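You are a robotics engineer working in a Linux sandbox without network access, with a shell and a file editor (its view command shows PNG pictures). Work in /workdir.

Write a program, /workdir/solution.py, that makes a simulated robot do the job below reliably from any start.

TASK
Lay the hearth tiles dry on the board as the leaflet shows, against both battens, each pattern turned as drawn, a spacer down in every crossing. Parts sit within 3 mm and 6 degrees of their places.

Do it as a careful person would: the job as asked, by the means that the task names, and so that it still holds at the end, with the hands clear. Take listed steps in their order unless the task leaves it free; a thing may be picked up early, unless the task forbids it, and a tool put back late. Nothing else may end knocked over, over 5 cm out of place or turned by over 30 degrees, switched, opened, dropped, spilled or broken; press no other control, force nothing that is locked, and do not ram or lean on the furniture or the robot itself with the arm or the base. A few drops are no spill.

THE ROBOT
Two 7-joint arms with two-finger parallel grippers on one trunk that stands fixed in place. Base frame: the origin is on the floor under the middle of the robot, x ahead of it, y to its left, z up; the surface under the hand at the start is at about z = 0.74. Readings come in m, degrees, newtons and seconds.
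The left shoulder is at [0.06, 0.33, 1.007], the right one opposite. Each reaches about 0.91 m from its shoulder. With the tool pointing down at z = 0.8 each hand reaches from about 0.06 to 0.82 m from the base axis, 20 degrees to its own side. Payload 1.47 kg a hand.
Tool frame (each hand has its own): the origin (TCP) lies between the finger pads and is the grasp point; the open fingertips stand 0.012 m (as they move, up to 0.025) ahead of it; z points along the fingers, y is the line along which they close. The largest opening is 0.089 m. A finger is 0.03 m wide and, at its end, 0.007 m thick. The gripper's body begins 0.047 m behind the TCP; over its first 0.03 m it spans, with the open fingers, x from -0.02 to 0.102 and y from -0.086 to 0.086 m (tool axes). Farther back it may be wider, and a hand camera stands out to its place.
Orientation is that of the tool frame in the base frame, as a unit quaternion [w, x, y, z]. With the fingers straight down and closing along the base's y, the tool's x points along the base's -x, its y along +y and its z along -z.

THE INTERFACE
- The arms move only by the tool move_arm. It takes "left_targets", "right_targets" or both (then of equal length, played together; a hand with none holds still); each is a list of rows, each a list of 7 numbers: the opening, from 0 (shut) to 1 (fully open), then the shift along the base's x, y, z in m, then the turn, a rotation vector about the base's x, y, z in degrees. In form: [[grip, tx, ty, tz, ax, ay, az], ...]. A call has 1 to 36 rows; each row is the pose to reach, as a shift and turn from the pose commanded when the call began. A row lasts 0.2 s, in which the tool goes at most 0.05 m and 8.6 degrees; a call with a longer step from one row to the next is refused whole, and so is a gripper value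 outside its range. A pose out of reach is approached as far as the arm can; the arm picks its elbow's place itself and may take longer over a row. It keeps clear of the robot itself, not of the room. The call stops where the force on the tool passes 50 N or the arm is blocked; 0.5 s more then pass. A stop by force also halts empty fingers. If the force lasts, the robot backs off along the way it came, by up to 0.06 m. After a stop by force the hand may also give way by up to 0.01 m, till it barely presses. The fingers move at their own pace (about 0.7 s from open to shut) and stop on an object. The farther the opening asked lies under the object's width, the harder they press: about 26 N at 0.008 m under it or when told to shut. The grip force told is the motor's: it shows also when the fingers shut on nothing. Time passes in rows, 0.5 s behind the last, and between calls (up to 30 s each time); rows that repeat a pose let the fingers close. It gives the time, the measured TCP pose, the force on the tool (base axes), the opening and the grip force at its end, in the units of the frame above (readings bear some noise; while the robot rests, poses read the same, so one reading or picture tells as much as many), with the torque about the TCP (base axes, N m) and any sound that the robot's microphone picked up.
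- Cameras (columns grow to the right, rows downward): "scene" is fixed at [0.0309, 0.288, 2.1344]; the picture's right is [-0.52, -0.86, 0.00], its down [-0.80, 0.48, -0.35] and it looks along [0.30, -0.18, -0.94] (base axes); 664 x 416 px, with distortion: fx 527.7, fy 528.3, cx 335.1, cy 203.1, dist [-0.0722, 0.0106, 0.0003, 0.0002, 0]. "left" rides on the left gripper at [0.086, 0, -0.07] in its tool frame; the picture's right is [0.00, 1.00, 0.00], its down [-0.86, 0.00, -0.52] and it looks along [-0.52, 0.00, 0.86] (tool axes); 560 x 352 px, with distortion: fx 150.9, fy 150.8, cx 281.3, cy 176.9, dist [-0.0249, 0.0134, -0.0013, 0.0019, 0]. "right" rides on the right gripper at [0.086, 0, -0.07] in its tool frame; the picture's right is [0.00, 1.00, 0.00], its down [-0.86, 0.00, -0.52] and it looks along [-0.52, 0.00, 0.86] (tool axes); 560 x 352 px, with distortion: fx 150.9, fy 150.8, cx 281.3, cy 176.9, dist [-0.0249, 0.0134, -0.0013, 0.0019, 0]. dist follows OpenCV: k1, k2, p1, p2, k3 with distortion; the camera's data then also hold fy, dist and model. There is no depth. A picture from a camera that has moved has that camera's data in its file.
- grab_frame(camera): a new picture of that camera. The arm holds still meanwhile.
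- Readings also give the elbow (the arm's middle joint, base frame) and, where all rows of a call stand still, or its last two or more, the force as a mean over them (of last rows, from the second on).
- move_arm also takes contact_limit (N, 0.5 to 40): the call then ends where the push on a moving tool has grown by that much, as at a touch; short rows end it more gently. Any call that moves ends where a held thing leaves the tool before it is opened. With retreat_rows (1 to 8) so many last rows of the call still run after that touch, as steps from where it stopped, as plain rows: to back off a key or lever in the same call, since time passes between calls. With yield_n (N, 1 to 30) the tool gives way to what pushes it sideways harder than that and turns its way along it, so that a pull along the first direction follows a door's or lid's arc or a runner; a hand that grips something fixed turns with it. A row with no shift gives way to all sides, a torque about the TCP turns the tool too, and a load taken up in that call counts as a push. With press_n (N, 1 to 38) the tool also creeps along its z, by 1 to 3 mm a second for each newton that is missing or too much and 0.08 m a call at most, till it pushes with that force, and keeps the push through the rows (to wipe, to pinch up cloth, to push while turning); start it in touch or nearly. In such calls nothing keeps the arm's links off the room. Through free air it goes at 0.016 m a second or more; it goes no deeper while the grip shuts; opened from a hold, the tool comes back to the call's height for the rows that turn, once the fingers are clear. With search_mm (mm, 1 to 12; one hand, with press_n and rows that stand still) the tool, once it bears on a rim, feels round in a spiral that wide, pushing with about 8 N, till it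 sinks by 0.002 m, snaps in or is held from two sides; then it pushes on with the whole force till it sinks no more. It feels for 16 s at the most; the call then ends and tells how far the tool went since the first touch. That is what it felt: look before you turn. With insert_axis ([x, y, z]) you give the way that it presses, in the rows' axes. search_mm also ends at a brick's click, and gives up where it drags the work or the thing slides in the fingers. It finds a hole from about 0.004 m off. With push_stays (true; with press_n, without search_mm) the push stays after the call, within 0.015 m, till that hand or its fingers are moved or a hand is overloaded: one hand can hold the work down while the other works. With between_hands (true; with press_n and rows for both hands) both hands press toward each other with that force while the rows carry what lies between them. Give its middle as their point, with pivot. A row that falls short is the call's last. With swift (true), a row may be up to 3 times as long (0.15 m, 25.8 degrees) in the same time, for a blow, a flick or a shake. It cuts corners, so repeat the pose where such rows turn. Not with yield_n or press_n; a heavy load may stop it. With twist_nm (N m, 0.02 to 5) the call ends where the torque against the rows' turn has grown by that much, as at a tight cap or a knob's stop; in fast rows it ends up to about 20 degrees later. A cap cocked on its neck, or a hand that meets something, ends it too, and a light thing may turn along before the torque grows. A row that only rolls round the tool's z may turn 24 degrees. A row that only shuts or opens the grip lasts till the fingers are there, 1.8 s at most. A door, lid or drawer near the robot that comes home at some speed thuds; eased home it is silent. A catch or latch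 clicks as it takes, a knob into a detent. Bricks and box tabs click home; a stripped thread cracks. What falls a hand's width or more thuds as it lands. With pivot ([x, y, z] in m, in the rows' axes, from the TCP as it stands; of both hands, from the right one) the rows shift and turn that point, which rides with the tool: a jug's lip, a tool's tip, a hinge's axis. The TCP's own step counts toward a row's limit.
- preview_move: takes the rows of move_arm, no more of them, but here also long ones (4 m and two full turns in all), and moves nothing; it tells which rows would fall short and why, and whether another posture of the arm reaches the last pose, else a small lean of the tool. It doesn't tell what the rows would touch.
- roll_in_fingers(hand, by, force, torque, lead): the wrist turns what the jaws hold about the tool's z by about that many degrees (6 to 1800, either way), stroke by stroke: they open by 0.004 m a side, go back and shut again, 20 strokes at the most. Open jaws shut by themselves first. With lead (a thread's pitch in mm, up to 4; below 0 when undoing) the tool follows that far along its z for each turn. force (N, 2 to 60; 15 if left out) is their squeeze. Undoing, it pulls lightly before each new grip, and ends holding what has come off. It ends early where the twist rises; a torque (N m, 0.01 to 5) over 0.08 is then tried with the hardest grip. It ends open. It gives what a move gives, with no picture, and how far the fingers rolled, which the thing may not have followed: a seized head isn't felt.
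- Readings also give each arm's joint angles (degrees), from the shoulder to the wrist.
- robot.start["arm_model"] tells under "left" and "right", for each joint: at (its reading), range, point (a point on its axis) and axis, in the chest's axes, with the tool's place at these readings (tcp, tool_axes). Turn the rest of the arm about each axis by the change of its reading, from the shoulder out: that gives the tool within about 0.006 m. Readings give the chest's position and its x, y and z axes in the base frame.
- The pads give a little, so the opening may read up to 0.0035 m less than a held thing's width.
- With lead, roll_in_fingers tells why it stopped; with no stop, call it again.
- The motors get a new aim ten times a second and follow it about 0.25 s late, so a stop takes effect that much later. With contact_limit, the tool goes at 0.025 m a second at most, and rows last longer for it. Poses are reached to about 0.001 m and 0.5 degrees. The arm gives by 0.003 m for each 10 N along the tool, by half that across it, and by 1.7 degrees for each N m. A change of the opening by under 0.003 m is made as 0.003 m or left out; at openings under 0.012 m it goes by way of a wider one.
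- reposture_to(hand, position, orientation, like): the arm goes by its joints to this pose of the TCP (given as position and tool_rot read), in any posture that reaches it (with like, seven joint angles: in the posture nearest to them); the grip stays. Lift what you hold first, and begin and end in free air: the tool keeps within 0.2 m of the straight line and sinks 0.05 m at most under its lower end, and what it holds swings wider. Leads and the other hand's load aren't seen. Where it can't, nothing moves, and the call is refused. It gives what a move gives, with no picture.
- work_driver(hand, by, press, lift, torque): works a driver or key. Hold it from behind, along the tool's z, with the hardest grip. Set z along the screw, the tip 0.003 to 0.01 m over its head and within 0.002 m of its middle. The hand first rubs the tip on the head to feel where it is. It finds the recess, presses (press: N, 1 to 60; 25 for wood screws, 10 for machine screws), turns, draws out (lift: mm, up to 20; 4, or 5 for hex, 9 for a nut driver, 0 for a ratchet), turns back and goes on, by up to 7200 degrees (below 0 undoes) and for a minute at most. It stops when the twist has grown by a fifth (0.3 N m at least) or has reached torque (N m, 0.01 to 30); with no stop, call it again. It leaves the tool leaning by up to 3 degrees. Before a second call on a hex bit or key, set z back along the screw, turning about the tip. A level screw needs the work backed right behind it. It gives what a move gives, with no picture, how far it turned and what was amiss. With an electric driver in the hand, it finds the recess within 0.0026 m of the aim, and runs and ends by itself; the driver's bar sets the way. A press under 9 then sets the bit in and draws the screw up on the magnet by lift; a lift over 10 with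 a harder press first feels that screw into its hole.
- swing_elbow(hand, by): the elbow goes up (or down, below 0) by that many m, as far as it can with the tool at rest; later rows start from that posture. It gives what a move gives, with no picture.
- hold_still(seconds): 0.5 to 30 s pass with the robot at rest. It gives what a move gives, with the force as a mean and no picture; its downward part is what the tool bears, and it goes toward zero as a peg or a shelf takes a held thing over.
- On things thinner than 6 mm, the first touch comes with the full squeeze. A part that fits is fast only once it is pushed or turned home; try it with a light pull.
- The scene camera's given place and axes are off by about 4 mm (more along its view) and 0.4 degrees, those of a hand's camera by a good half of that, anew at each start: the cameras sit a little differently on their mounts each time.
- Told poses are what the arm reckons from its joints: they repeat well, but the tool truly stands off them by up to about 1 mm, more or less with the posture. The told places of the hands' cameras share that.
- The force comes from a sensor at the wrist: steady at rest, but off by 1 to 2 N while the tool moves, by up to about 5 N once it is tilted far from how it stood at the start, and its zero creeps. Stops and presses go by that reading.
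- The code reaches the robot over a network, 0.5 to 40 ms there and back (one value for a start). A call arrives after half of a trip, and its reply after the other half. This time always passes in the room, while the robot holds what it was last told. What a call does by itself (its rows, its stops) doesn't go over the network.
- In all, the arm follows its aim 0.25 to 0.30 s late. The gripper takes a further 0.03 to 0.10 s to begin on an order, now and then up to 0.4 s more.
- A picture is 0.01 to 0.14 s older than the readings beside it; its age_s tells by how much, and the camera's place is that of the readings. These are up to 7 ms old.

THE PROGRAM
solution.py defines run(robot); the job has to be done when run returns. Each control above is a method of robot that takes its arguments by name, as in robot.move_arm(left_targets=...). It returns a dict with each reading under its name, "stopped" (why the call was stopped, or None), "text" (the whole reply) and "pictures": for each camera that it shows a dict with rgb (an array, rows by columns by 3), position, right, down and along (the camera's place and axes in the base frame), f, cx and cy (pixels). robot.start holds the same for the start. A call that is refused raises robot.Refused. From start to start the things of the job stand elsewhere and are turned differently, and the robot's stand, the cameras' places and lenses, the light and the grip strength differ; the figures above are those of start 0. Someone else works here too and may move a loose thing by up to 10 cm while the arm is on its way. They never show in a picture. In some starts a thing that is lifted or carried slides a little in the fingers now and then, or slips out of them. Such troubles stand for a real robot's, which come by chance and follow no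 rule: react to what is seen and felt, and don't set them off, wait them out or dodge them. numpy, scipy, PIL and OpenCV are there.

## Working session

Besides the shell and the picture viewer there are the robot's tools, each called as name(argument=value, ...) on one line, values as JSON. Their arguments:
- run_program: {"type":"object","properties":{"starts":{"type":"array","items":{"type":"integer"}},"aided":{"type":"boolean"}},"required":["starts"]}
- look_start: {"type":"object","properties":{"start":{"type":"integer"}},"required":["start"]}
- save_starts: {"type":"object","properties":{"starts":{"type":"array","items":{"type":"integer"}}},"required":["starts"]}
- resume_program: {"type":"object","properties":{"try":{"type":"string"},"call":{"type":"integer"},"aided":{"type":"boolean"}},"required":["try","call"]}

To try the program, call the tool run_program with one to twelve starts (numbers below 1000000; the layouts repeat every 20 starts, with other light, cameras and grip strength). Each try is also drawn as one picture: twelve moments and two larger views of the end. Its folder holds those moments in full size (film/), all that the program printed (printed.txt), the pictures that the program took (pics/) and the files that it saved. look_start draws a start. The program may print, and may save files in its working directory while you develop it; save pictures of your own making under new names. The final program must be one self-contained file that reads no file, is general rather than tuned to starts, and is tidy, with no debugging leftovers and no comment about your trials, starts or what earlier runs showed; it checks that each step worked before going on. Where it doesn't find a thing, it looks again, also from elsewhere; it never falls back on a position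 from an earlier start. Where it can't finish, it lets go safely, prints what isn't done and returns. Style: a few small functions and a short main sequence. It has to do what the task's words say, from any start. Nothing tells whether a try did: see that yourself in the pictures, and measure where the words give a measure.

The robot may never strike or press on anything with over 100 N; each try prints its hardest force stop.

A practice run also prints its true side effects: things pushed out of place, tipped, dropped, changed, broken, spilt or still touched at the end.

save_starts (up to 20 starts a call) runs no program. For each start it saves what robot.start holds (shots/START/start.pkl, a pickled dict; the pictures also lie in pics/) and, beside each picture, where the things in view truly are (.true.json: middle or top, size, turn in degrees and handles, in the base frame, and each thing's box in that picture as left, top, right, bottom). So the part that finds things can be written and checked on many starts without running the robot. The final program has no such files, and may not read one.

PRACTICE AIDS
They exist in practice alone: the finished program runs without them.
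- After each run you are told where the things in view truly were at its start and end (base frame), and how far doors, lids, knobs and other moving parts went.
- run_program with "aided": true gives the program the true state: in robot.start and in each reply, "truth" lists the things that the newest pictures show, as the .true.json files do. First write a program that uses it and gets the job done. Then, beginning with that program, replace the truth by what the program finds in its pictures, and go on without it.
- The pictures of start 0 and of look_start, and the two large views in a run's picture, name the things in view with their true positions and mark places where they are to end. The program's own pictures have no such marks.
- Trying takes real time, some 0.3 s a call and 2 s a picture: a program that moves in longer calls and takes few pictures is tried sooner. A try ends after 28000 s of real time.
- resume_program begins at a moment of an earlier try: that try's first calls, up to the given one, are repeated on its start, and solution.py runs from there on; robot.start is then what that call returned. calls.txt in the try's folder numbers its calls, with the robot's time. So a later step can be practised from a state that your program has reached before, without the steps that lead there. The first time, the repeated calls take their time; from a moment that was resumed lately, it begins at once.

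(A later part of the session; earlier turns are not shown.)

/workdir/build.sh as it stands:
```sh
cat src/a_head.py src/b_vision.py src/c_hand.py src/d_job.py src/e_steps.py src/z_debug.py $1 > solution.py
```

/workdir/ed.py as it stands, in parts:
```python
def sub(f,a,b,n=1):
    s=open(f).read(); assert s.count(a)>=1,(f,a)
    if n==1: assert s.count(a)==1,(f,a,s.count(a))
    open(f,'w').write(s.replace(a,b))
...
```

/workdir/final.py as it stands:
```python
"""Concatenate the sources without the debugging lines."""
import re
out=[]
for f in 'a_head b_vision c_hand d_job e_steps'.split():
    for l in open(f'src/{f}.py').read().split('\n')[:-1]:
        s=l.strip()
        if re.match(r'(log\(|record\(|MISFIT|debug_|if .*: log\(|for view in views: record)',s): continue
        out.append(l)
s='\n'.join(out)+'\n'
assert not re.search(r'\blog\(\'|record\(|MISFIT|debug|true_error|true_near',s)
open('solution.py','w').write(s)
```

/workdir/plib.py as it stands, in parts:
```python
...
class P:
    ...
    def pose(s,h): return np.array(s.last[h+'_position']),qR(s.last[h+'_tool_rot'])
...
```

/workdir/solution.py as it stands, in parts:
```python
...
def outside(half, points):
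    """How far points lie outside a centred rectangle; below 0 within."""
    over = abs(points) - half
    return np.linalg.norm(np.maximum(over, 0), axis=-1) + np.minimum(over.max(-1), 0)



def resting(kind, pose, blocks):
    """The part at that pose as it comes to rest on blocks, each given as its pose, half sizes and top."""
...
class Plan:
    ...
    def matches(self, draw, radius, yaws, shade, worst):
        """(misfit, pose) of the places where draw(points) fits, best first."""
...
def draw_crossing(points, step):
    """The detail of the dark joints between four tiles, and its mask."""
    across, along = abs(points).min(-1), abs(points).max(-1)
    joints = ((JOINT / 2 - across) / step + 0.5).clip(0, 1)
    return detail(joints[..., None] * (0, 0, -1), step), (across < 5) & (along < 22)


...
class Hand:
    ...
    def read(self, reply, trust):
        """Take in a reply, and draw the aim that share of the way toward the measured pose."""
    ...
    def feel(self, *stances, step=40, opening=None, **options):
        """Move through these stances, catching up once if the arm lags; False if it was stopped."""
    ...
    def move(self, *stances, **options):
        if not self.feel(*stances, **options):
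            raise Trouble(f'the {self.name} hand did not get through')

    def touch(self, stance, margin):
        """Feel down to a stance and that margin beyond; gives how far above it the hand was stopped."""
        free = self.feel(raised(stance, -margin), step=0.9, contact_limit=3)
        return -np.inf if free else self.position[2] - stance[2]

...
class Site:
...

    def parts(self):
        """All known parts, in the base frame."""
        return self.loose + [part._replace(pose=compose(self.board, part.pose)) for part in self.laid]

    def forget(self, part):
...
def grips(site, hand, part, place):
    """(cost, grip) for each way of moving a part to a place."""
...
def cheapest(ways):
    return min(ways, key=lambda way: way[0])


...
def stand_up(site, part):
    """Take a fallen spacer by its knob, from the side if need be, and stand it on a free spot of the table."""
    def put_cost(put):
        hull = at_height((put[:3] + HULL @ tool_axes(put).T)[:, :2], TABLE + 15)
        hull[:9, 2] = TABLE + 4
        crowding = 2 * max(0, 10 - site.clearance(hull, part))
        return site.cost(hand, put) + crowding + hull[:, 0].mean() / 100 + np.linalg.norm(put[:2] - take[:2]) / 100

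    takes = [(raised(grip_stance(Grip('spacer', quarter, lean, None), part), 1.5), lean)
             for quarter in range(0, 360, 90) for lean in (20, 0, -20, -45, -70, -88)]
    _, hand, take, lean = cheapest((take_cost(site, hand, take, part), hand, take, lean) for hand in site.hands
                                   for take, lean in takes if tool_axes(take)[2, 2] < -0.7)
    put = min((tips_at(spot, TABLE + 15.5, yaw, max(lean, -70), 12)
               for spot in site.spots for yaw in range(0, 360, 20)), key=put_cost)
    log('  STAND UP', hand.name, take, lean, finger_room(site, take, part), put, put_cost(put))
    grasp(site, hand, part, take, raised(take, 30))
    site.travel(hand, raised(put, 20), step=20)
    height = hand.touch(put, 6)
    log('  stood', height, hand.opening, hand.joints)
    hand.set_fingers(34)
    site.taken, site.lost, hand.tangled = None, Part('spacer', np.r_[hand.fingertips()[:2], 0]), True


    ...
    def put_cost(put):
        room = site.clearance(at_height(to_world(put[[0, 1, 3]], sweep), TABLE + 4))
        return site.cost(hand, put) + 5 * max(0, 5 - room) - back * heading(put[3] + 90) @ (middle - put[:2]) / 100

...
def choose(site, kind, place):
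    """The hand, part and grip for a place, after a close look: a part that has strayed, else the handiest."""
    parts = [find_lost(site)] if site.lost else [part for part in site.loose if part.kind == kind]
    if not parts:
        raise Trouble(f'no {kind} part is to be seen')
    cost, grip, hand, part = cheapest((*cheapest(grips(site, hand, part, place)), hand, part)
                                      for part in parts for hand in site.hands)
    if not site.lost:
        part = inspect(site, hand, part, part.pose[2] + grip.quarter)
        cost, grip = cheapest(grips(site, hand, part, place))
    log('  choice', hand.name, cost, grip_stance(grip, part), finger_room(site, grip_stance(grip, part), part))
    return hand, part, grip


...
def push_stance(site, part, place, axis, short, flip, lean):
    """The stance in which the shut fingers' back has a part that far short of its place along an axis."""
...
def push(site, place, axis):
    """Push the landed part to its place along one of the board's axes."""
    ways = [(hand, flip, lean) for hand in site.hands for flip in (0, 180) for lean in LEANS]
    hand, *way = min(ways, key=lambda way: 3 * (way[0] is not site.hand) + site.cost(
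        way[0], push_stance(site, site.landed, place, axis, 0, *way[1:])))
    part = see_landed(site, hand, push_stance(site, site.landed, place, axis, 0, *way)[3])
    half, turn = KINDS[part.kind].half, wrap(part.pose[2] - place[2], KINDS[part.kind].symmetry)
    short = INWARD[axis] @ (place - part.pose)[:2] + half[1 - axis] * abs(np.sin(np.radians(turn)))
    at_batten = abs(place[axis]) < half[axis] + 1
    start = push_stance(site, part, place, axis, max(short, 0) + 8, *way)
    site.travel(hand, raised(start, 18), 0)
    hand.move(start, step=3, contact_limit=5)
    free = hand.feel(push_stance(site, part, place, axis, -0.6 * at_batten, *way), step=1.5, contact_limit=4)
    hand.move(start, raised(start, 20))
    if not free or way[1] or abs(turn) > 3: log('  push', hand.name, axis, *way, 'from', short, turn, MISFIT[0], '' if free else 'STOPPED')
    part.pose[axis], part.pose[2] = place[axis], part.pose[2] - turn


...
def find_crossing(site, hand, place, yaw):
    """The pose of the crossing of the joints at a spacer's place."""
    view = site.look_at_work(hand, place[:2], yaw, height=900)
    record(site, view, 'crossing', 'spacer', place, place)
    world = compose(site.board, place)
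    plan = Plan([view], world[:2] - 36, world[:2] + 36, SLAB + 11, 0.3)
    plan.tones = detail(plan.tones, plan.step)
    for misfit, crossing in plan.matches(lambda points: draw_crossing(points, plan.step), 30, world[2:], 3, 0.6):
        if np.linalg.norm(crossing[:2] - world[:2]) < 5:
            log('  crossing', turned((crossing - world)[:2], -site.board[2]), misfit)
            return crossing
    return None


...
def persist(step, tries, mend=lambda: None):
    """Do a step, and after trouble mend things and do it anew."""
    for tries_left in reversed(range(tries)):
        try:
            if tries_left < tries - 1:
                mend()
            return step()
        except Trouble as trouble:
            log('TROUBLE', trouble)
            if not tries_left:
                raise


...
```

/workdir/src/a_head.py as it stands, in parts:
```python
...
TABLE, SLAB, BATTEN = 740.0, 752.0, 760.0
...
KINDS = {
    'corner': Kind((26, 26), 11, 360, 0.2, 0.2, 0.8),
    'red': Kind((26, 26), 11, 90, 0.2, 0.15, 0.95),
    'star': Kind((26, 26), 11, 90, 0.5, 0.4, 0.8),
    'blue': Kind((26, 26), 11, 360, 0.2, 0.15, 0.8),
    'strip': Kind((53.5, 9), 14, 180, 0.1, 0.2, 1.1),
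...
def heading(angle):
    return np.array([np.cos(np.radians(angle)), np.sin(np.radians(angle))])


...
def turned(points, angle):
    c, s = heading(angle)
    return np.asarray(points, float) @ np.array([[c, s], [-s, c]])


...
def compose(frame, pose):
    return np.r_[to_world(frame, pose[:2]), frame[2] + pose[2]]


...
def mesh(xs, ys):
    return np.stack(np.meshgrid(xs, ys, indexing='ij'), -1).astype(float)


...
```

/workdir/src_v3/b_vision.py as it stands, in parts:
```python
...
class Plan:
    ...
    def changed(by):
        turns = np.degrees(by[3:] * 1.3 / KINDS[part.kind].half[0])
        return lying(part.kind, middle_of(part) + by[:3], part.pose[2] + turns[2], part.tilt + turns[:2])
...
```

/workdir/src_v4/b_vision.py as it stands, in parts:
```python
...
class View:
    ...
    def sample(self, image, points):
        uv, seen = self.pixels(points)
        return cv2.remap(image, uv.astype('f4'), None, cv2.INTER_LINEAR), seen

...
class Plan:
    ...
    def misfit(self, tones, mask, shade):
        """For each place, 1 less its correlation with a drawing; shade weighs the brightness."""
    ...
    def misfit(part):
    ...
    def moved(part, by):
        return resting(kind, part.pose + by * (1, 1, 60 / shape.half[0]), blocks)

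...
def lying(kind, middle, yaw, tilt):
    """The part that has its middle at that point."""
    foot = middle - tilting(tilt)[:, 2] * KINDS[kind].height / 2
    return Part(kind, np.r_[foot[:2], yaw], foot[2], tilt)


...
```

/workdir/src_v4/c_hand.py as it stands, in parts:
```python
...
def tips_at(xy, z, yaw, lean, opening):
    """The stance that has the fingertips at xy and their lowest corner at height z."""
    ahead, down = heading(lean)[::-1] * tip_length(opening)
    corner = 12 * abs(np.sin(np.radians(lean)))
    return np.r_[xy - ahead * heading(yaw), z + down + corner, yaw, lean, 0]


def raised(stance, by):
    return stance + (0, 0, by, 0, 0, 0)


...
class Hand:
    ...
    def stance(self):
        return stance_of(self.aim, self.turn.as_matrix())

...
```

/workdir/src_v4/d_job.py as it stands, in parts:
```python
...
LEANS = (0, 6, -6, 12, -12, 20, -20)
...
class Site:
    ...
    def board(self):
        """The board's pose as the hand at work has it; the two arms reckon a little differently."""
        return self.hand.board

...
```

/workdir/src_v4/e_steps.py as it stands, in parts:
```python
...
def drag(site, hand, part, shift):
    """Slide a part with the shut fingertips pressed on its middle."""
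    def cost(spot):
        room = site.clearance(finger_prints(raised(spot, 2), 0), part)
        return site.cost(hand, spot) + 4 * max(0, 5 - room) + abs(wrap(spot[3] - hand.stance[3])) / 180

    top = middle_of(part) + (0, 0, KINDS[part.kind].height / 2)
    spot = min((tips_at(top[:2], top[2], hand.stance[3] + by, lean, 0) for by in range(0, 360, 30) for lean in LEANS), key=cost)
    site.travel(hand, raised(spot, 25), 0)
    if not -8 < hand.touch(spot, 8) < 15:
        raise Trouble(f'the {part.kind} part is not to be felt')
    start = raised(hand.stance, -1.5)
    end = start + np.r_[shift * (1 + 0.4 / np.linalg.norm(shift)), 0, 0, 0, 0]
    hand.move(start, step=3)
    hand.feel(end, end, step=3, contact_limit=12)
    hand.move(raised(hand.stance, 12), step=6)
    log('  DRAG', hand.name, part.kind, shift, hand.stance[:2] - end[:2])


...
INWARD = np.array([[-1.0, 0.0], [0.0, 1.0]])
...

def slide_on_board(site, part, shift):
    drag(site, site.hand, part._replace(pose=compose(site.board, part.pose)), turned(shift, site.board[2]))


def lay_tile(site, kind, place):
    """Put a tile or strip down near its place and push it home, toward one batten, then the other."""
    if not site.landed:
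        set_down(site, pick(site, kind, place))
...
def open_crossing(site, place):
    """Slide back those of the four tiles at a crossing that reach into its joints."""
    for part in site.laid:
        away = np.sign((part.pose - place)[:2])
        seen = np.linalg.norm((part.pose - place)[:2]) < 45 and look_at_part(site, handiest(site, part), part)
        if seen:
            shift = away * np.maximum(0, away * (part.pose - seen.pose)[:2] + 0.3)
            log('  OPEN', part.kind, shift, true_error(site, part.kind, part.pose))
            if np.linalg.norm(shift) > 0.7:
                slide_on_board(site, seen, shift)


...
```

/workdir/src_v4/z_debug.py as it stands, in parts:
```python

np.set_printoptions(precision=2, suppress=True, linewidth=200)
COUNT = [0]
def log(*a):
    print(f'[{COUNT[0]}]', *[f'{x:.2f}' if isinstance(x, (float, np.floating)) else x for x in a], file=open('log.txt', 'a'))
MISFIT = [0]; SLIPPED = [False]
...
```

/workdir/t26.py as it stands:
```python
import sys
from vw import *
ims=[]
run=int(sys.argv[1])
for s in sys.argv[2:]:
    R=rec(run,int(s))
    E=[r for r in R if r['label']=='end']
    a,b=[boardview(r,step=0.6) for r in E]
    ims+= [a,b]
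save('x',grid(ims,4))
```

View /workdir/view/x.png

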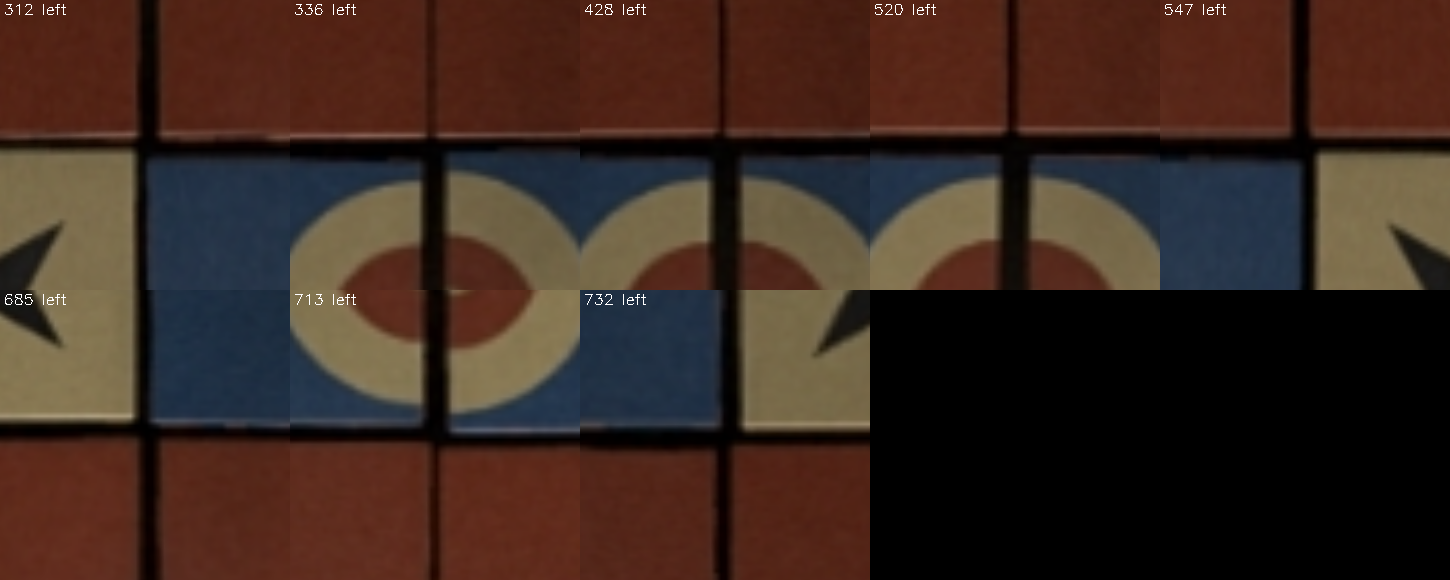

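```bash
cd /workdir; cat mkbench.py; cat src/x_bench.py; cat src/x_drag.py; sed -n '1,6p' runs/036_start39/calls.txt; sed -n '405,450p' runs/036_start39/calls.txt | cut -c1-150; wc -l runs/036_start39/calls.txt
```

```text
import sys, vw, numpy as np
run,start,call,n=map(int,sys.argv[1:5]); extra=sys.argv[5:]
r=[r for r in vw.rec(run,start) if r['call']>call][0]
H={k:(np.round(m,3).tolist(),float(z),np.round(b,2).tolist()) for k,(m,z,b) in r['hands'].items()}
open('src/x_bench.py','w').write(f'''
HANDS, LAID, VACANT, N = {H!r}, {len(r['laid'])}, {np.round([p[1][:2] for p in [q for q in vw.rec(run,start) if q['label']=='inspect'][0]['loose']],1).tolist()!r}, {n}
def get_ready(site):
    for h in site.hands:
        m, z, b = HANDS[h.name]; h.mount, h.rise, h.board, h.evidence = np.array(m), z, np.array(b), np.eye(3); h.read(h.robot.start, 1); h.asked = h.opening
    site.hand = min(site.hands, key=lambda h: h.position[2])
    site.laid = [Part(k, p, SEAT if k == 'spacer' else SLAB) for k, p in list(leaflet())[:LAID]]
    site.spots = [np.array(v) for v in VACANT]
    site.survey()
RNG = np.random.default_rng(); _carry = carry; DROPS = Counter()
def carry(site, grip, goal):
    hand = site.hand
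    if DROPS[len(site.laid)] >= N or np.linalg.norm(hand.stance[:2] - site.taken[:2]) > 25:
        return _carry(site, grip, goal)
    DROPS[len(site.laid)] += 1; RETRY[0] = True
    if DROPS[len(site.laid)] == 1: FROM[0] = hand.stance
    rim = mesh(*(np.linspace(-h, h, 5) for h in np.add(KINDS[grip.kind].half, 4))).reshape(-1, 2)
    hard = RNG.random() < HARD
    end = hand.path([goal], 40)[-1]
    for _ in range(20):
        s = RNG.uniform(0.1, 1.1)
        mid = np.r_[FROM[0][:2] + s * (end - FROM[0])[:2] + RNG.uniform(-25, 25, 2), 0, end[3] + RNG.uniform(-50, 50), end[4:]]
        pts = to_world(np.r_[mid[:2], mid[3] - grip.quarter], rim)
        hs = [sum(site.clearance(np.array([[*p, z]]), None) <= 0 for z in (745, 756, 761, 770)) for p in pts]
        mid[2] = goal[2]
        if (np.ptp(hs) > 0) == hard and site.cost(hand, mid) < 20: break
    tallest = SEAT + 26 if any(part.kind == 'spacer' for part in site.laid) else TABLE + 26
    mid[2] = grip_stance(grip, Part(grip.kind, np.zeros(3), tallest + 8))[2]
    _carry(site, grip, mid)
    hand.set_fingers(grip_width(grip.kind) + 14); hand.move(raised(hand.stance, 25)); hand.set_fingers(max(0, grip_width(grip.kind) - 10))
    log('  DROPPED at', to_local(site.board, mid[:2]))
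    hand.position = hand.position + np.r_[20 * heading(RNG.uniform(0, 360)), 0]
    raise Trouble('dropped')
FROM = [None]; RETRY = [False]; HARD = 0.7; COUNT_PARTS = 1
def lay_all(site):
    for kind, place in list(leaflet())[LAID:LAID + COUNT_PARTS]:
        log(kind, place)
        step = set_spacer if kind == 'spacer' else lay_tile
        persist(lambda: step(site, kind, place), N + 10, lambda: regroup(site))
def check_all(site): pass
'''+'\n'.join(extra)+'\n')

HANDS, LAID, VACANT, N = {'right': ([1.21, -0.76, 4.86, -0.026, -0.077, 0.23], -0.7999999999999545, [706.66, 197.75, 269.95]), 'left': ([-0.718, 1.328, 0.372, -0.058, -0.443, 0.095], -0.40000000000009095, [706.18, 198.84, 269.96])}, 12, [[698.0, -94.0], [498.0, -96.0], [586.0, 434.0], [584.0, -174.0], [506.0, -194.0], [502.0, 270.0], [762.0, 458.0], [686.0, -208.0], [444.0, 446.0], [596.0, -86.0], [724.0, 300.0], [468.0, 34.0], [470.0, 130.0], [444.0, 82.0], [400.0, 272.0], [380.0, 38.0], [446.0, 230.0], [482.0, 340.0], [430.0, -106.0]], 7
def get_ready(site):
    for h in site.hands:
        m, z, b = HANDS[h.name]; h.mount, h.rise, h.board, h.evidence = np.array(m), z, np.array(b), np.eye(3); h.read(h.robot.start, 1); h.asked = h.opening
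    site.hand = min(site.hands, key=lambda h: h.position[2])
    site.laid = [Part(k, p, SEAT if k == 'spacer' else SLAB) for k, p in list(leaflet())[:LAID]]
    site.spots = [np.array(v) for v in VACANT]
    site.survey()
RNG = np.random.default_rng(); _carry = carry; DROPS = Counter()
def carry(site, grip, goal):
    hand = site.hand
    if DROPS[len(site.laid)] >= N or np.linalg.norm(hand.stance[:2] - site.taken[:2]) > 25:
        return _carry(site, grip, goal)
    DROPS[len(site.laid)] += 1; RETRY[0] = True
    if DROPS[len(site.laid)] == 1: FROM[0] = hand.stance
    rim = mesh(*(np.linspace(-h, h, 5) for h in np.add(KINDS[grip.kind].half, 4))).reshape(-1, 2)
    hard = RNG.random() < HARD
    end = hand.path([goal], 40)[-1]
    for _ in range(20):
        s = RNG.uniform(0.3, 1.4)
        mid = np.r_[FROM[0][:2] + s * (end - FROM[0])[:2] + RNG.uniform(-45, 45, 2), 0, end[3] + RNG.uniform(-50, 50), end[4:]]
        pts = to_world(np.r_[mid[:2], mid[3] - grip.quarter], rim)
        hs = [sum(site.clearance(np.array([[*p, z]]), None) <= 0 for z in (745, 756, 761, 770)) for p in pts]
        mid[2] = goal[2]
        if (np.ptp(hs) > 0) == hard and site.cost(hand, mid) < 20: break
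    tallest = SEAT + 26 if any(part.kind == 'spacer' for part in site.laid) else TABLE + 26
    mid[2] = grip_stance(grip, Part(grip.kind, np.zeros(3), tallest + 8))[2]
    _carry(site, grip, mid)
    hand.set_fingers(grip_width(grip.kind) + 14); hand.move(raised(hand.stance, 25)); hand.set_fingers(max(0, grip_width(grip.kind) - 10))
    log('  DROPPED at', to_local(site.board, mid[:2]))
    hand.position = hand.position + np.r_[20 * heading(RNG.uniform(0, 360)), 0]
    raise Trouble('dropped')
FROM = [None]; RETRY = [False]; HARD = 0.7; COUNT_PARTS = 1
def lay_all(site):
    for kind, place in list(leaflet())[LAID:LAID + COUNT_PARTS]:
        log(kind, place)
        step = set_spacer if kind == 'spacer' else lay_tile
        persist(lambda: step(site, kind, place), N + 10, lambda: regroup(site))
def check_all(site): pass
COUNT_PARTS=3; HARD=0.9

def run(robot):
    robot = Spy(robot)
    site = Site(robot)
    hand = site.hands[0]
    hand.unfold()
    def truth(xy):
        T = robot.grab_frame(camera='right')['truth'] + robot.grab_frame(camera='scene')['truth']
        t = min((t for t in T if 'board' not in t['name']), key=lambda t: np.linalg.norm(np.array(t['centre'][:2]) * 1000 - xy))
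        return np.r_[np.array(t['centre'][:2]) * 1000, t['yaw']]
    def drag(xy, z, press, by, yaw=-90):
        site.look(hand, xy, yaw, opening=0)
        p = truth(xy)
        s = tips_at(p[:2], z, yaw, 0, 0)
        site.travel(hand, raised(s, 6), 0)
        hand.feel(raised(s, -4), step=0.8, contact_limit=2)
        at = hand.stance
        log('touch', at - s)
        goal = raised(at, -press) + (by[0], by[1], 0, by[2], 0)
        ok = hand.feel(raised(at, -press), goal, goal, raised(goal, 8), step=3)
        f = g = hand.position - goal[:3]
        site.look(hand, xy, yaw, opening=0)
        q = truth(p[:2] + by[:2])
        log('drag', z, press, by, ok, f, '->', q - p)
        return q
    q = np.array([357., -262.])
    for press, by in ((0.5, (10, 0, 0)), (2.5, (0, -10, 0)), (2.5, (10, -10, 20))):
        q = drag(q[:2], 751, press, np.array(by, float))
    # onto the slab
    grip = Grip('red', 0, 0, None)
    q[2] = wrap(q[2] + 90, 90) - 90
    take = grip_stance(grip, q, TABLE)
    site.travel(hand, raised(take, 30), 62); hand.move(take, step=3); hand.set_fingers(42)
    put = grip_stance(grip, np.array([470., 20., -90.]), SLAB)
    site.travel(hand, raised(put, 10)); hand.feel(raised(put, -3), step=1, contact_limit=3); hand.set_fingers(60)
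    q = np.array([470., 20.])
    for press, by in ((1.5, (10, 0, 0)), (1.5, (0, 10, 0)), (1.5, (-10, -10, 0)), (1.5, (0, 0, 20)), (3, (0, 0, -20)), (2.5, (3, 0, 0)), (2.5, (0, 3, 0)), (1.5, (-3, 0, 0)), (1.5, (0, -3, 0)), (1.5, (0, 30, 0)), (3, (0, -30, 0))):
        q = drag(q[:2], 763, press, np.array(by, float))
1 1.7 s reposture_to
2 3.7 s reposture_to
3 5.6 s move_arm
4 5.6 s grab_frame
5 7.8 s move_arm
6 7.9 s grab_frame
405 825.5 s move_arm
406 826.9 s move_arm
407 828.8 s move_arm
408 828.9 s grab_frame
409 830.4 s move_arm
410 830.4 s grab_frame
411 832.4 s move_arm
412 839.2 s move_arm
413 840.1 s move_arm
414 841.5 s move_arm
415 842.9 s move_arm
416 843.8 s move_arm
417 845.6 s move_arm
418 845.6 s grab_frame
419 847.6 s move_arm
420 847.6 s grab_frame
421 849.0 s move_arm
422 849.0 s grab_frame
423 851.8 s move_arm
424 854.7 s move_arm
425 856.1 s move_arm
426 859.9 s move_arm
427 861.2 s move_arm
428 861.3 s grab_frame
429 863.5 s move_arm
430 863.5 s grab_frame
431 864.9 s move_arm
432 867.3 s move_arm
433 868.9 s move_arm
434 871.0 s move_arm
435 872.6 s move_arm
436 874.7 s move_arm
437 876.3 s move_arm
438 878.4 s move_arm
439 880.0 s move_arm
440 882.4 s move_arm
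441 883.9 s move_arm
442 886.1 s move_arm
443 887.7 s move_arm
444 889.8 s move_arm
445 891.4 s move_arm
446 893.5 s move_arm
447 895.1 s move_arm
448 897.1 s move_arm
449 898.6 s move_arm
450 901.0 s move_arm
867 runs/036_start39/calls.txt
```

```bash
cd /workdir; sed -n '386,396p' runs/036_start39/calls.txt; python mkbench.py 36 39 392 0 "
def true_at(site, xy):
    T = [t for t in LAST[0] if 'board' not in t['name']]
    t = min(T, key=lambda t: np.linalg.norm(np.array(t['centre'][:2]) * 1000 - xy))
    return np.r_[turned(np.array(t['centre'][:2]) * 1000, -site.board[2]), t['yaw']]
def drag2(site, hand, part, shift, press, over):
    top = middle_of(part) + (0, 0, KINDS[part.kind].height / 2)
    spot = tips_at(top[:2], top[2], hand.stance[3], 0, 0)
    site.travel(hand, raised(spot, 25), 0)
    h = hand.touch(spot, 8)
    start = raised(hand.stance, -press)
    end = start + np.r_[shift * (1 + over / np.linalg.norm(shift)), 0, 0, 0, 0]
    rob = hand.robot
    hand.move(start, step=3)
    f0 = rob.hold_still(seconds=0.5)[hand.name + '_contact_force']
    hand.feel(end, end, step=3, contact_limit=12)
    f1 = rob.hold_still(seconds=0.5)[hand.name + '_contact_force']
    hand.move(raised(hand.stance, 12), step=6)
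    log('   touch', h, f0, f1)
def lay_all(site):
    hand = site.hands[1]
    for i, shift, press, over in [(2,(1.9,0.5),1.5,.4),(2,(1.0,0),1.5,.4),(2,(-1.0,0),1.5,.4),(2,(1.0,0),2.5,.4),(2,(-1.0,0),2.5,.4),(2,(1.0,0),0.8,.4),(2,(-1.0,0),0.8,.4),(6,(0,-1.0),1.5,.4),(6,(0,1.0),1.5,.4),(6,(0,-1.0),2.5,.4),(6,(0,1.0),2.5,.4),(6,(0,-2.0),1.5,.4),(6,(0,2.0),1.5,.4)]:
        part = site.laid[i]
        seen = look_at_part(site, hand, part)
        xy = to_world(site.board, seen.pose[:2])
        a = true_at(site, xy)
        drag2(site, hand, seen._replace(pose=compose(site.board, seen.pose)), turned(shift, site.board[2]), press, over)
        after = look_at_part(site, hand, part)
        log('drag', i, shift, press, over, 'true', true_at(site, xy) - a, 'seen', after.pose - seen.pose, 'off', seen.pose - part.pose, true_error(site, part.kind, part.pose))
"; sh build.sh src/x_bench.py; python -c "import solution"
```

```text
386 780.7 s move_arm
387 782.3 s move_arm
388 783.9 s move_arm
389 787.7 s move_arm
390 794.6 s move_arm
391 795.9 s move_arm
392 796.9 s move_arm
393 799.1 s move_arm
394 799.1 s grab_frame
395 801.5 s move_arm
396 808.2 s move_arm
```

resume_program(try="036_start39", call=392, aided=true)

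```text
start 39: the program ran to its end; ended at 1063 s after 166 calls; force stops 0; side effects: none; picture: runs/037_start39/film.png
truly, at the start (base frame, m): tile layout board middle [0.465, 0.09, 0.75], turned -90.0 degrees; black and red corner tile middle [0.488, 0.408, 0.745], turned -15.0 degrees; plain red tile middle [0.381, 0.32, 0.745], turned 127.0 degrees; plain red tile middle [0.413, -0.213, 0.745], turned 26.0 degrees; black and red corner tile middle [0.37, -0.119, 0.745], turned 1.0 degrees; beige star tile middle [0.657, -0.196, 0.745], turned 110.0 degrees; blue half rosette tile middle [0.584, 0.273, 0.745], turned -79.0 degrees; blue half rosette tile middle [0.462, -0.12, 0.745], turned -3.0 degrees; beige star tile middle [0.393, 0.412, 0.745], turned 134.0 degrees; black and red corner tile middle [0.467, 0.284, 0.745], turned -82.0 degrees; plain red tile middle [0.59, 0.356, 0.745], turned -61.0 degrees; plain red tile middle [0.56, -0.195, 0.745], turned 138.0 degrees; black and red corner tile middle [0.578, -0.096, 0.745], turned 7.0 degrees; green tile spacer middle [0.289, 0.246, 0.753], turned -58.0 degrees; green tile spacer middle [0.309, 0.19, 0.753], turned -81.0 degrees; green tile spacer middle [0.301, 0.054, 0.753], turned -33.0 degrees
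truly, at the end (base frame, m): tile layout board middle [0.465, 0.09, 0.75], turned -90.0 degrees; black and red corner tile middle [0.488, 0.408, 0.745], turned -15.0 degrees; plain red tile middle [0.381, 0.32, 0.745], turned 127.0 degrees; plain red tile middle [0.413, -0.213, 0.745], turned 26.0 degrees; black and red corner tile middle [0.37, -0.119, 0.745], turned 1.0 degrees; beige star tile middle [0.476, 0.006, 0.758], turned 180.0 degrees; blue half rosette tile middle [0.475, 0.062, 0.758], turned 90.0 degrees; blue half rosette tile middle [0.476, 0.117, 0.758], turned -91.0 degrees; beige star tile middle [0.477, 0.172, 0.758], turned 90.0 degrees; black and red corner tile middle [0.531, 0.172, 0.758], turned -90.0 degrees; plain red tile middle [0.531, 0.116, 0.758], turned -90.0 degrees; plain red tile middle [0.53, 0.062, 0.758], turned -180.0 degrees; black and red corner tile middle [0.531, 0.007, 0.758], turned -180.0 degrees; green tile spacer middle [0.289, 0.246, 0.753], turned -58.0 degrees; green tile spacer middle [0.504, 0.144, 0.768], turned -90.0 degrees; black border strip middle [0.29, 0.352, 0.747], turned 58.0 degrees
```

```bash
cd /workdir; cat runs/037_start39/log.txt | cut -c1-220
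```

```text
[17]   find_board [0.25]
[17] survey [557.82 197.8  270.04] {'corner': 2, 'red': 2, 'star': 0, 'blue': 0, 'strip': 2, 'spacer': 5}
[27]    touch -0.20 [1.0, -0.1, 3.0] [-0.8, 3.1, 5.7]
[29] drag 2 (1.9, 0.5) 1.50 0.40 true [ 0.79 -0.02  0.  ] seen [ 0.6 -0.6  0. ] off [-1.6 -0.2  0. ] true [0.6 0. ]
[38]    touch -0.10 [0.5, 0.3, 3.1] [-0.5, 2.0, 5.3]
[40] drag 2 (1.0, 0) 1.50 0.40 true [ 1.19 -0.98  0.  ] seen [ 0.6 -0.6  0. ] off [-1.  -0.2  0. ] true [-0.4  1. ]
[49]    touch -0.30 [1.1, -0.4, 2.9] [1.2, -1.5, 4.5]
[51] drag 2 (-1.0, 0) 1.50 0.40 true [-1.08 -0.01  0.  ] seen [-0.6 -0.6  0. ] off [-0.4 -0.2  0. ] true [0.6 1. ]
[60]    touch -0.30 [-0.5, 1.0, 4.0] [-0.7, 2.4, 5.8]
[62] drag 2 (1.0, 0) 2.50 0.40 true [1.01 1.   0.  ] seen [0.6 0.6 0. ] off [-1.  -0.8  0. ] true [-0.4  0. ]
[71]    touch -0.10 [-0.3, 0.9, 4.2] [0.2, -0.3, 5.2]
[73] drag 2 (-1.0, 0) 2.50 0.40 true [-1.02 -0.    0.  ] seen [ 0. -0.  0.] off [-0.4 -0.2  0. ] true [0.6 0. ]
[82]    touch 0.00 [0.7, 0.3, 3.0] [0.6, 1.5, 3.4]
[84] drag 2 (1.0, 0) 0.80 0.40 true [-0.01 -1.    0.  ] seen [ 0. -0.  0.] off [-0.4 -0.2  0. ] true [0.6 1. ]
[93]    touch -0.10 [1.2, 0.2, 3.0] [0.7, -1.3, 3.2]
[95] drag 2 (-1.0, 0) 0.80 0.40 true [-1.06 -0.01  0.  ] seen [-1.2 -1.2  0. ] off [-0.4 -0.2  0. ] true [1.6 1. ]
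[104]    touch -0.20 [1.8, -0.7, 2.6] [2.6, -0.8, 3.6]
[106] drag 6 (0, -1.0) 1.50 0.40 true [-0.69 -1.96  0.  ] seen [-0.6 -1.2  0. ] off [   0.2    1.  -360. ] true [0.6 0.8]
[115]    touch -0.10 [0.8, 0.1, 3.1] [-1.7, 0.2, 5.6]
[117] drag 6 (0, 1.0) 1.50 0.40 true [0.11 1.01 0.  ] seen [-0.6  0.6  0. ] off [   0.2   -0.2 -360. ] true [ 0.6 -0.2]
[126]    touch -0.20 [-0.3, 0.9, 4.2] [1.5, -0.1, 4.7]
[128] drag 6 (0, -1.0) 2.50 0.40 true [ 0.03 -1.    0.  ] seen [-0.  -0.6  0. ] off [  -0.4    0.4 -360. ] true [0.6 0.8]
[137]    touch -0.30 [-0.4, 0.7, 4.3] [-1.7, 1.5, 6.8]
[139] drag 6 (0, 1.0) 2.50 0.40 true [1.08 1.01 0.  ] seen [0.6 0.6 0. ] off [  -0.4   -0.2 -360. ] true [-0.4 -0.2]
[148]    touch -0.30 [0.7, 0.2, 2.5] [2.6, 0.3, 3.8]
[150] drag 6 (0, -2.0) 1.50 0.40 true [-0.98 -2.99  0.  ] seen [-0.61 -2.4   0.  ] off [   0.2    0.4 -360. ] true [0.6 2.8]
[159]    touch -0.30 [1.1, -0.4, 2.9] [-1.6, 0.3, 5.9]
[161] drag 6 (0, 2.0) 1.50 0.40 true [0.04 2.   0.  ] seen [0.  1.2 0. ] off [  -0.41   -2.   -360.  ] true [0.6 0.8]
```

```bash
cd /workdir; cat ed.py; python - <<'EOF'
from ed import *
sub(E, '''def slide_on_board(site, part, shift):
    drag(site, site.hand, part._replace(pose=compose(site.board, part.pose)), turned(shift, site.board[2]))
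''', '''def slide_on_board(site, part, shift):
    """Slide a part by that shift, but not so that it jams against a batten."""
    room = np.maximum(0, -INWARD @ part.pose[:2] - KINDS[part.kind].half - 0.4)
    shift = np.minimum(INWARD @ shift, room) @ INWARD
    if np.linalg.norm(shift) > 0.6:
        drag(site, site.hand, in_base(site, part), turned(shift, site.board[2]))
''')
sub(E, '''            if np.linalg.norm(shift) > 0.7:
                slide_on_board(site, seen, shift)
''', '''            slide_on_board(site, seen, shift)
''')
sub(E, "start = raised(hand.stance, -1.5)", "start = raised(hand.stance, -2)")
EOF
grep -n "_replace(pose=compose" src/[a-e]_*.py
```

```text
def sub(f,a,b,n=1):
    s=open(f).read(); assert s.count(a)>=1,(f,a)
    if n==1: assert s.count(a)==1,(f,a,s.count(a))
    open(f,'w').write(s.replace(a,b))
def between(f,a,b,new):
    s=open(f).read(); i=s.index(a); j=s.index(b,i) if b else len(s)
    open(f,'w').write(s[:i]+new+s[j:])
A,B,C,D,E='src/a_head.py','src/b_vision.py','src/c_hand.py','src/d_job.py','src/e_steps.py'
src/d_job.py:60:        return self.loose + [part._replace(pose=compose(self.board, part.pose)) for part in self.laid]
src/e_steps.py:346:        site.lost = part._replace(pose=compose(site.board, part.pose))
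src/e_steps.py:480:        site.lost = part._replace(pose=compose(site.board, part.pose))
```

```bash
cd /workdir; python - <<'EOF'
from ed import *
sub(D, '''    def parts(self):
        """All known parts, in the base frame."""
        return self.loose + [part._replace(pose=compose(self.board, part.pose)) for part in self.laid]
''', '''    def in_base(self, part):
        """A part on the board with its pose in the base frame."""
        return part._replace(pose=compose(self.board, part.pose))

    def parts(self):
        """All known parts, in the base frame."""
        return self.loose + [self.in_base(part) for part in self.laid]
''')
sub(E, "site.lost = part._replace(pose=compose(site.board, part.pose))", "site.lost = site.in_base(part)", 2)
sub(E, "in_base(site, part)", "site.in_base(part)")
sub(A, "over.max(-1), 0)\n\n\n\ndef resting", "over.max(-1), 0)\n\n\ndef resting")
sub(E, '''    height = hand.touch(put, 6)
    log('  stood', height, hand.opening, hand.joints)
''', '''    hand.touch(put, 6)
    log('  stood', hand.position[2] - put[2], hand.opening, hand.joints)
''')
sub(E, '''    height = hand.touch(put, 6)
    log('  ROLL', put, put_cost(put), height)
''', '''    hand.touch(put, 6)
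    log('  ROLL', put, put_cost(put), hand.position[2] - put[2])
''')
sub(E, '''    free = hand.feel(push_stance(site, part, place, axis, -0.6 * at_batten, *way), step=1.5, contact_limit=4)
    hand.move(start, raised(start, 20))
    if not free or way[1] or abs(turn) > 3: log('  push', hand.name, axis, *way, 'from', short, turn, MISFIT[0], '' if free else 'STOPPED')
''', '''    hand.feel(push_stance(site, part, place, axis, -0.6 * at_batten, *way), step=1.5, contact_limit=4)
    if hand.stopped or abs(turn) > 3: log('  push', hand.name, axis, *way, 'from', short, turn, MISFIT[0], 'STOPPED' * hand.stopped)
    hand.move(start, raised(start, 20))
''')
sub(E, '''    for misfit, crossing in plan.matches(lambda points: draw_crossing(points, plan.step), 30, world[2:], 3, 0.6):
        if np.linalg.norm(crossing[:2] - world[:2]) < 5:
            log('  crossing', turned((crossing - world)[:2], -site.board[2]), misfit)
''', '''    for _, crossing in plan.matches(lambda points: draw_crossing(points, plan.step), 30, world[2:], 3, 0.6):
        if np.linalg.norm(crossing[:2] - world[:2]) < 5:
            log('  crossing', turned((crossing - world)[:2], -site.board[2]), _)
''')
sub(E, '''    cost, grip, hand, part = cheapest((*cheapest(grips(site, hand, part, place)), hand, part)
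                                      for part in parts for hand in site.hands)''', '''    _, grip, hand, part = cheapest((*cheapest(grips(site, hand, part, place)), hand, part)
                                   for part in parts for hand in site.hands)''')
sub(E, "        cost, grip = cheapest(grips(site, hand, part, place))\n    log('  choice', hand.name, cost,", "        _, grip = cheapest(grips(site, hand, part, place))\n    log('  choice', hand.name, _,")
sub(E, '''        except Trouble as trouble:
            log('TROUBLE', trouble)
''', '''        except Trouble:
            log('TROUBLE', sys.exc_info()[1])
''')
sub('src/z_debug.py', "np.set_printoptions", "import sys\nnp.set_printoptions")
EOF
python final.py; awk 'length > 120 {print FILENAME": "FNR": "$0}' solution.py
cat > lint.py <<'EOF'
import ast,re,sys
src=open('solution.py').read(); t=ast.parse(src)
names=[n.id for n in ast.walk(t) if isinstance(n,ast.Name) and isinstance(n.ctx,ast.Load)]+[n.attr for n in ast.walk(t) if isinstance(n,ast.Attribute) and isinstance(n.ctx,ast.Load)]
for n in ast.walk(t):
    if isinstance(n,(ast.FunctionDef,ast.ClassDef)) and n.name not in names and not n.name.startswith('__') and n.name!='run': print('unused def',n.name)
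    if isinstance(n,(ast.Import,ast.ImportFrom)):
        for a in n.names:
            if (a.asname or a.name) not in names: print('unused import',a.name)
    if isinstance(n,ast.Attribute) and isinstance(n.ctx,ast.Store) and n.attr not in names: print('unused attr',n.attr)
    if isinstance(n,ast.FunctionDef):
        loads={m.id for m in ast.walk(n) if isinstance(m,ast.Name) and isinstance(m.ctx,ast.Load)}
        for m in ast.walk(n):
            if isinstance(m,ast.Name) and isinstance(m.ctx,ast.Store) and m.id not in loads and m.id!='_': print('unused local',n.name,m.id)
            if isinstance(m,ast.arg) and m.arg not in loads and m.arg!='self': print('unused arg',n.name,m.arg)
        if n.end_lineno-n.lineno>28: print('long',n.name,n.end_lineno-n.lineno)
for n in t.body:
    if isinstance(n,ast.Assign):
        for m in ast.walk(n):
            if isinstance(m,ast.Name) and isinstance(m.ctx,ast.Store) and m.id not in names: print('unused const',m.id)
for i,l in enumerate(src.split('\n')):
    if len(l)>120: print('wide',i+1)
if re.search(r'\n\n\n\n',src): print('blank lines')
EOF
python lint.py
```

```text
solution.py: 292:     return changed(optimize.minimize(lambda by: misfit(changed(by)), np.zeros(size), method='Nelder-Mead', options=options).x)
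solution.py: 308:         part = min((moved(hints[0], np.r_[by, 0]) for by in mesh(*[np.arange(-6, 7, 3)] * 2).reshape(-1, 2)), key=coarse)
solution.py: 355:     shared = sum(np.multiply(*view.sample(green * (1 - 0.5 * hidden), grid)) for view, (green, hidden) in zip(views, greens))
solution.py: 374:     lies = [lying('spacer', centre, yaw, (0.0, 0.0)) for yaw in (0, 30, 60)] + [lying('spacer', centre, 0, (179.0, 0.0))]
solution.py: 499:     """The camera's mount at which its views agree on a rosette tile that shows at these poses, and how far they do not."""
solution.py: 1091:     spot = min((tips_at(top[:2], top[2], hand.stance[3] + by, lean, 0) for by in range(0, 360, 30) for lean in LEANS), key=cost)
solution.py: 1151:     put = min((tips_at(spot, TABLE + 3.5, yaw, grip.lean, 14) for spot in site.spots for yaw in range(0, 360, 20)), key=put_cost)
wide 292
wide 308
wide 355
wide 374
wide 499
wide 1091
wide 1151
```

```bash
cd /workdir; python - <<'EOF'
from ed import *
sub(B, '''    return changed(optimize.minimize(lambda by: misfit(changed(by)), np.zeros(size), method='Nelder-Mead', options=options).x)
''', '''    best = optimize.minimize(lambda by: misfit(changed(by)), np.zeros(size), method='Nelder-Mead', options=options)
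    return changed(best.x)
''')
sub(B, '''        part = min((moved(hints[0], np.r_[by, 0]) for by in mesh(*[np.arange(-6, 7, 3)] * 2).reshape(-1, 2)), key=coarse)
''', '''        part = min((moved(hints[0], np.array([x, y, 0])) for x in range(-6, 7, 3) for y in range(-6, 7, 3)), key=coarse)
''')
sub(B, '''    shared = sum(np.multiply(*view.sample(green * (1 - 0.5 * hidden), grid)) for view, (green, hidden) in zip(views, greens))
''', '''    shared = sum(np.multiply(*view.sample(green * (1 - 0.5 * hidden), grid))
                 for view, (green, hidden) in zip(views, greens))
''')
sub(B, '''    lies = [lying('spacer', centre, yaw, (0.0, 0.0)) for yaw in (0, 30, 60)] + [lying('spacer', centre, 0, (179.0, 0.0))]
    lies += [lying('spacer', centre, way, 108 * heading(way)) for way in range(0, 360, 30)]
''', '''    lies = [lying('spacer', centre, yaw, (tilt, 0.0)) for yaw, tilt in ((0, 0.0), (30, 0.0), (60, 0.0), (0, 179.0))]
    lies += [lying('spacer', centre, way, 108 * heading(way)) for way in range(0, 360, 30)]
''')
sub(B, '''    """The camera's mount at which its views agree on a rosette tile that shows at these poses, and how far they do not."""
''', '''    """The camera's mount at which its views agree best on a rosette tile seen at these poses, and what gap is left."""
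''')
sub(E, '''    spot = min((tips_at(top[:2], top[2], hand.stance[3] + by, lean, 0) for by in range(0, 360, 30) for lean in LEANS), key=cost)
''', '''    spot = min((tips_at(top[:2], top[2], hand.stance[3] + by, lean, 0)
                for by in range(0, 360, 30) for lean in LEANS), key=cost)
''')
sub(E, '''    put = min((tips_at(spot, TABLE + 3.5, yaw, grip.lean, 14) for spot in site.spots for yaw in range(0, 360, 20)), key=put_cost)
''', '''    put = min((tips_at(spot, TABLE + 3.5, yaw, grip.lean, 14)
               for spot in site.spots for yaw in range(0, 360, 20)), key=put_cost)
''')
EOF
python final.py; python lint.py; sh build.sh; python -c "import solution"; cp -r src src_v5
```

```text
(no output)
```

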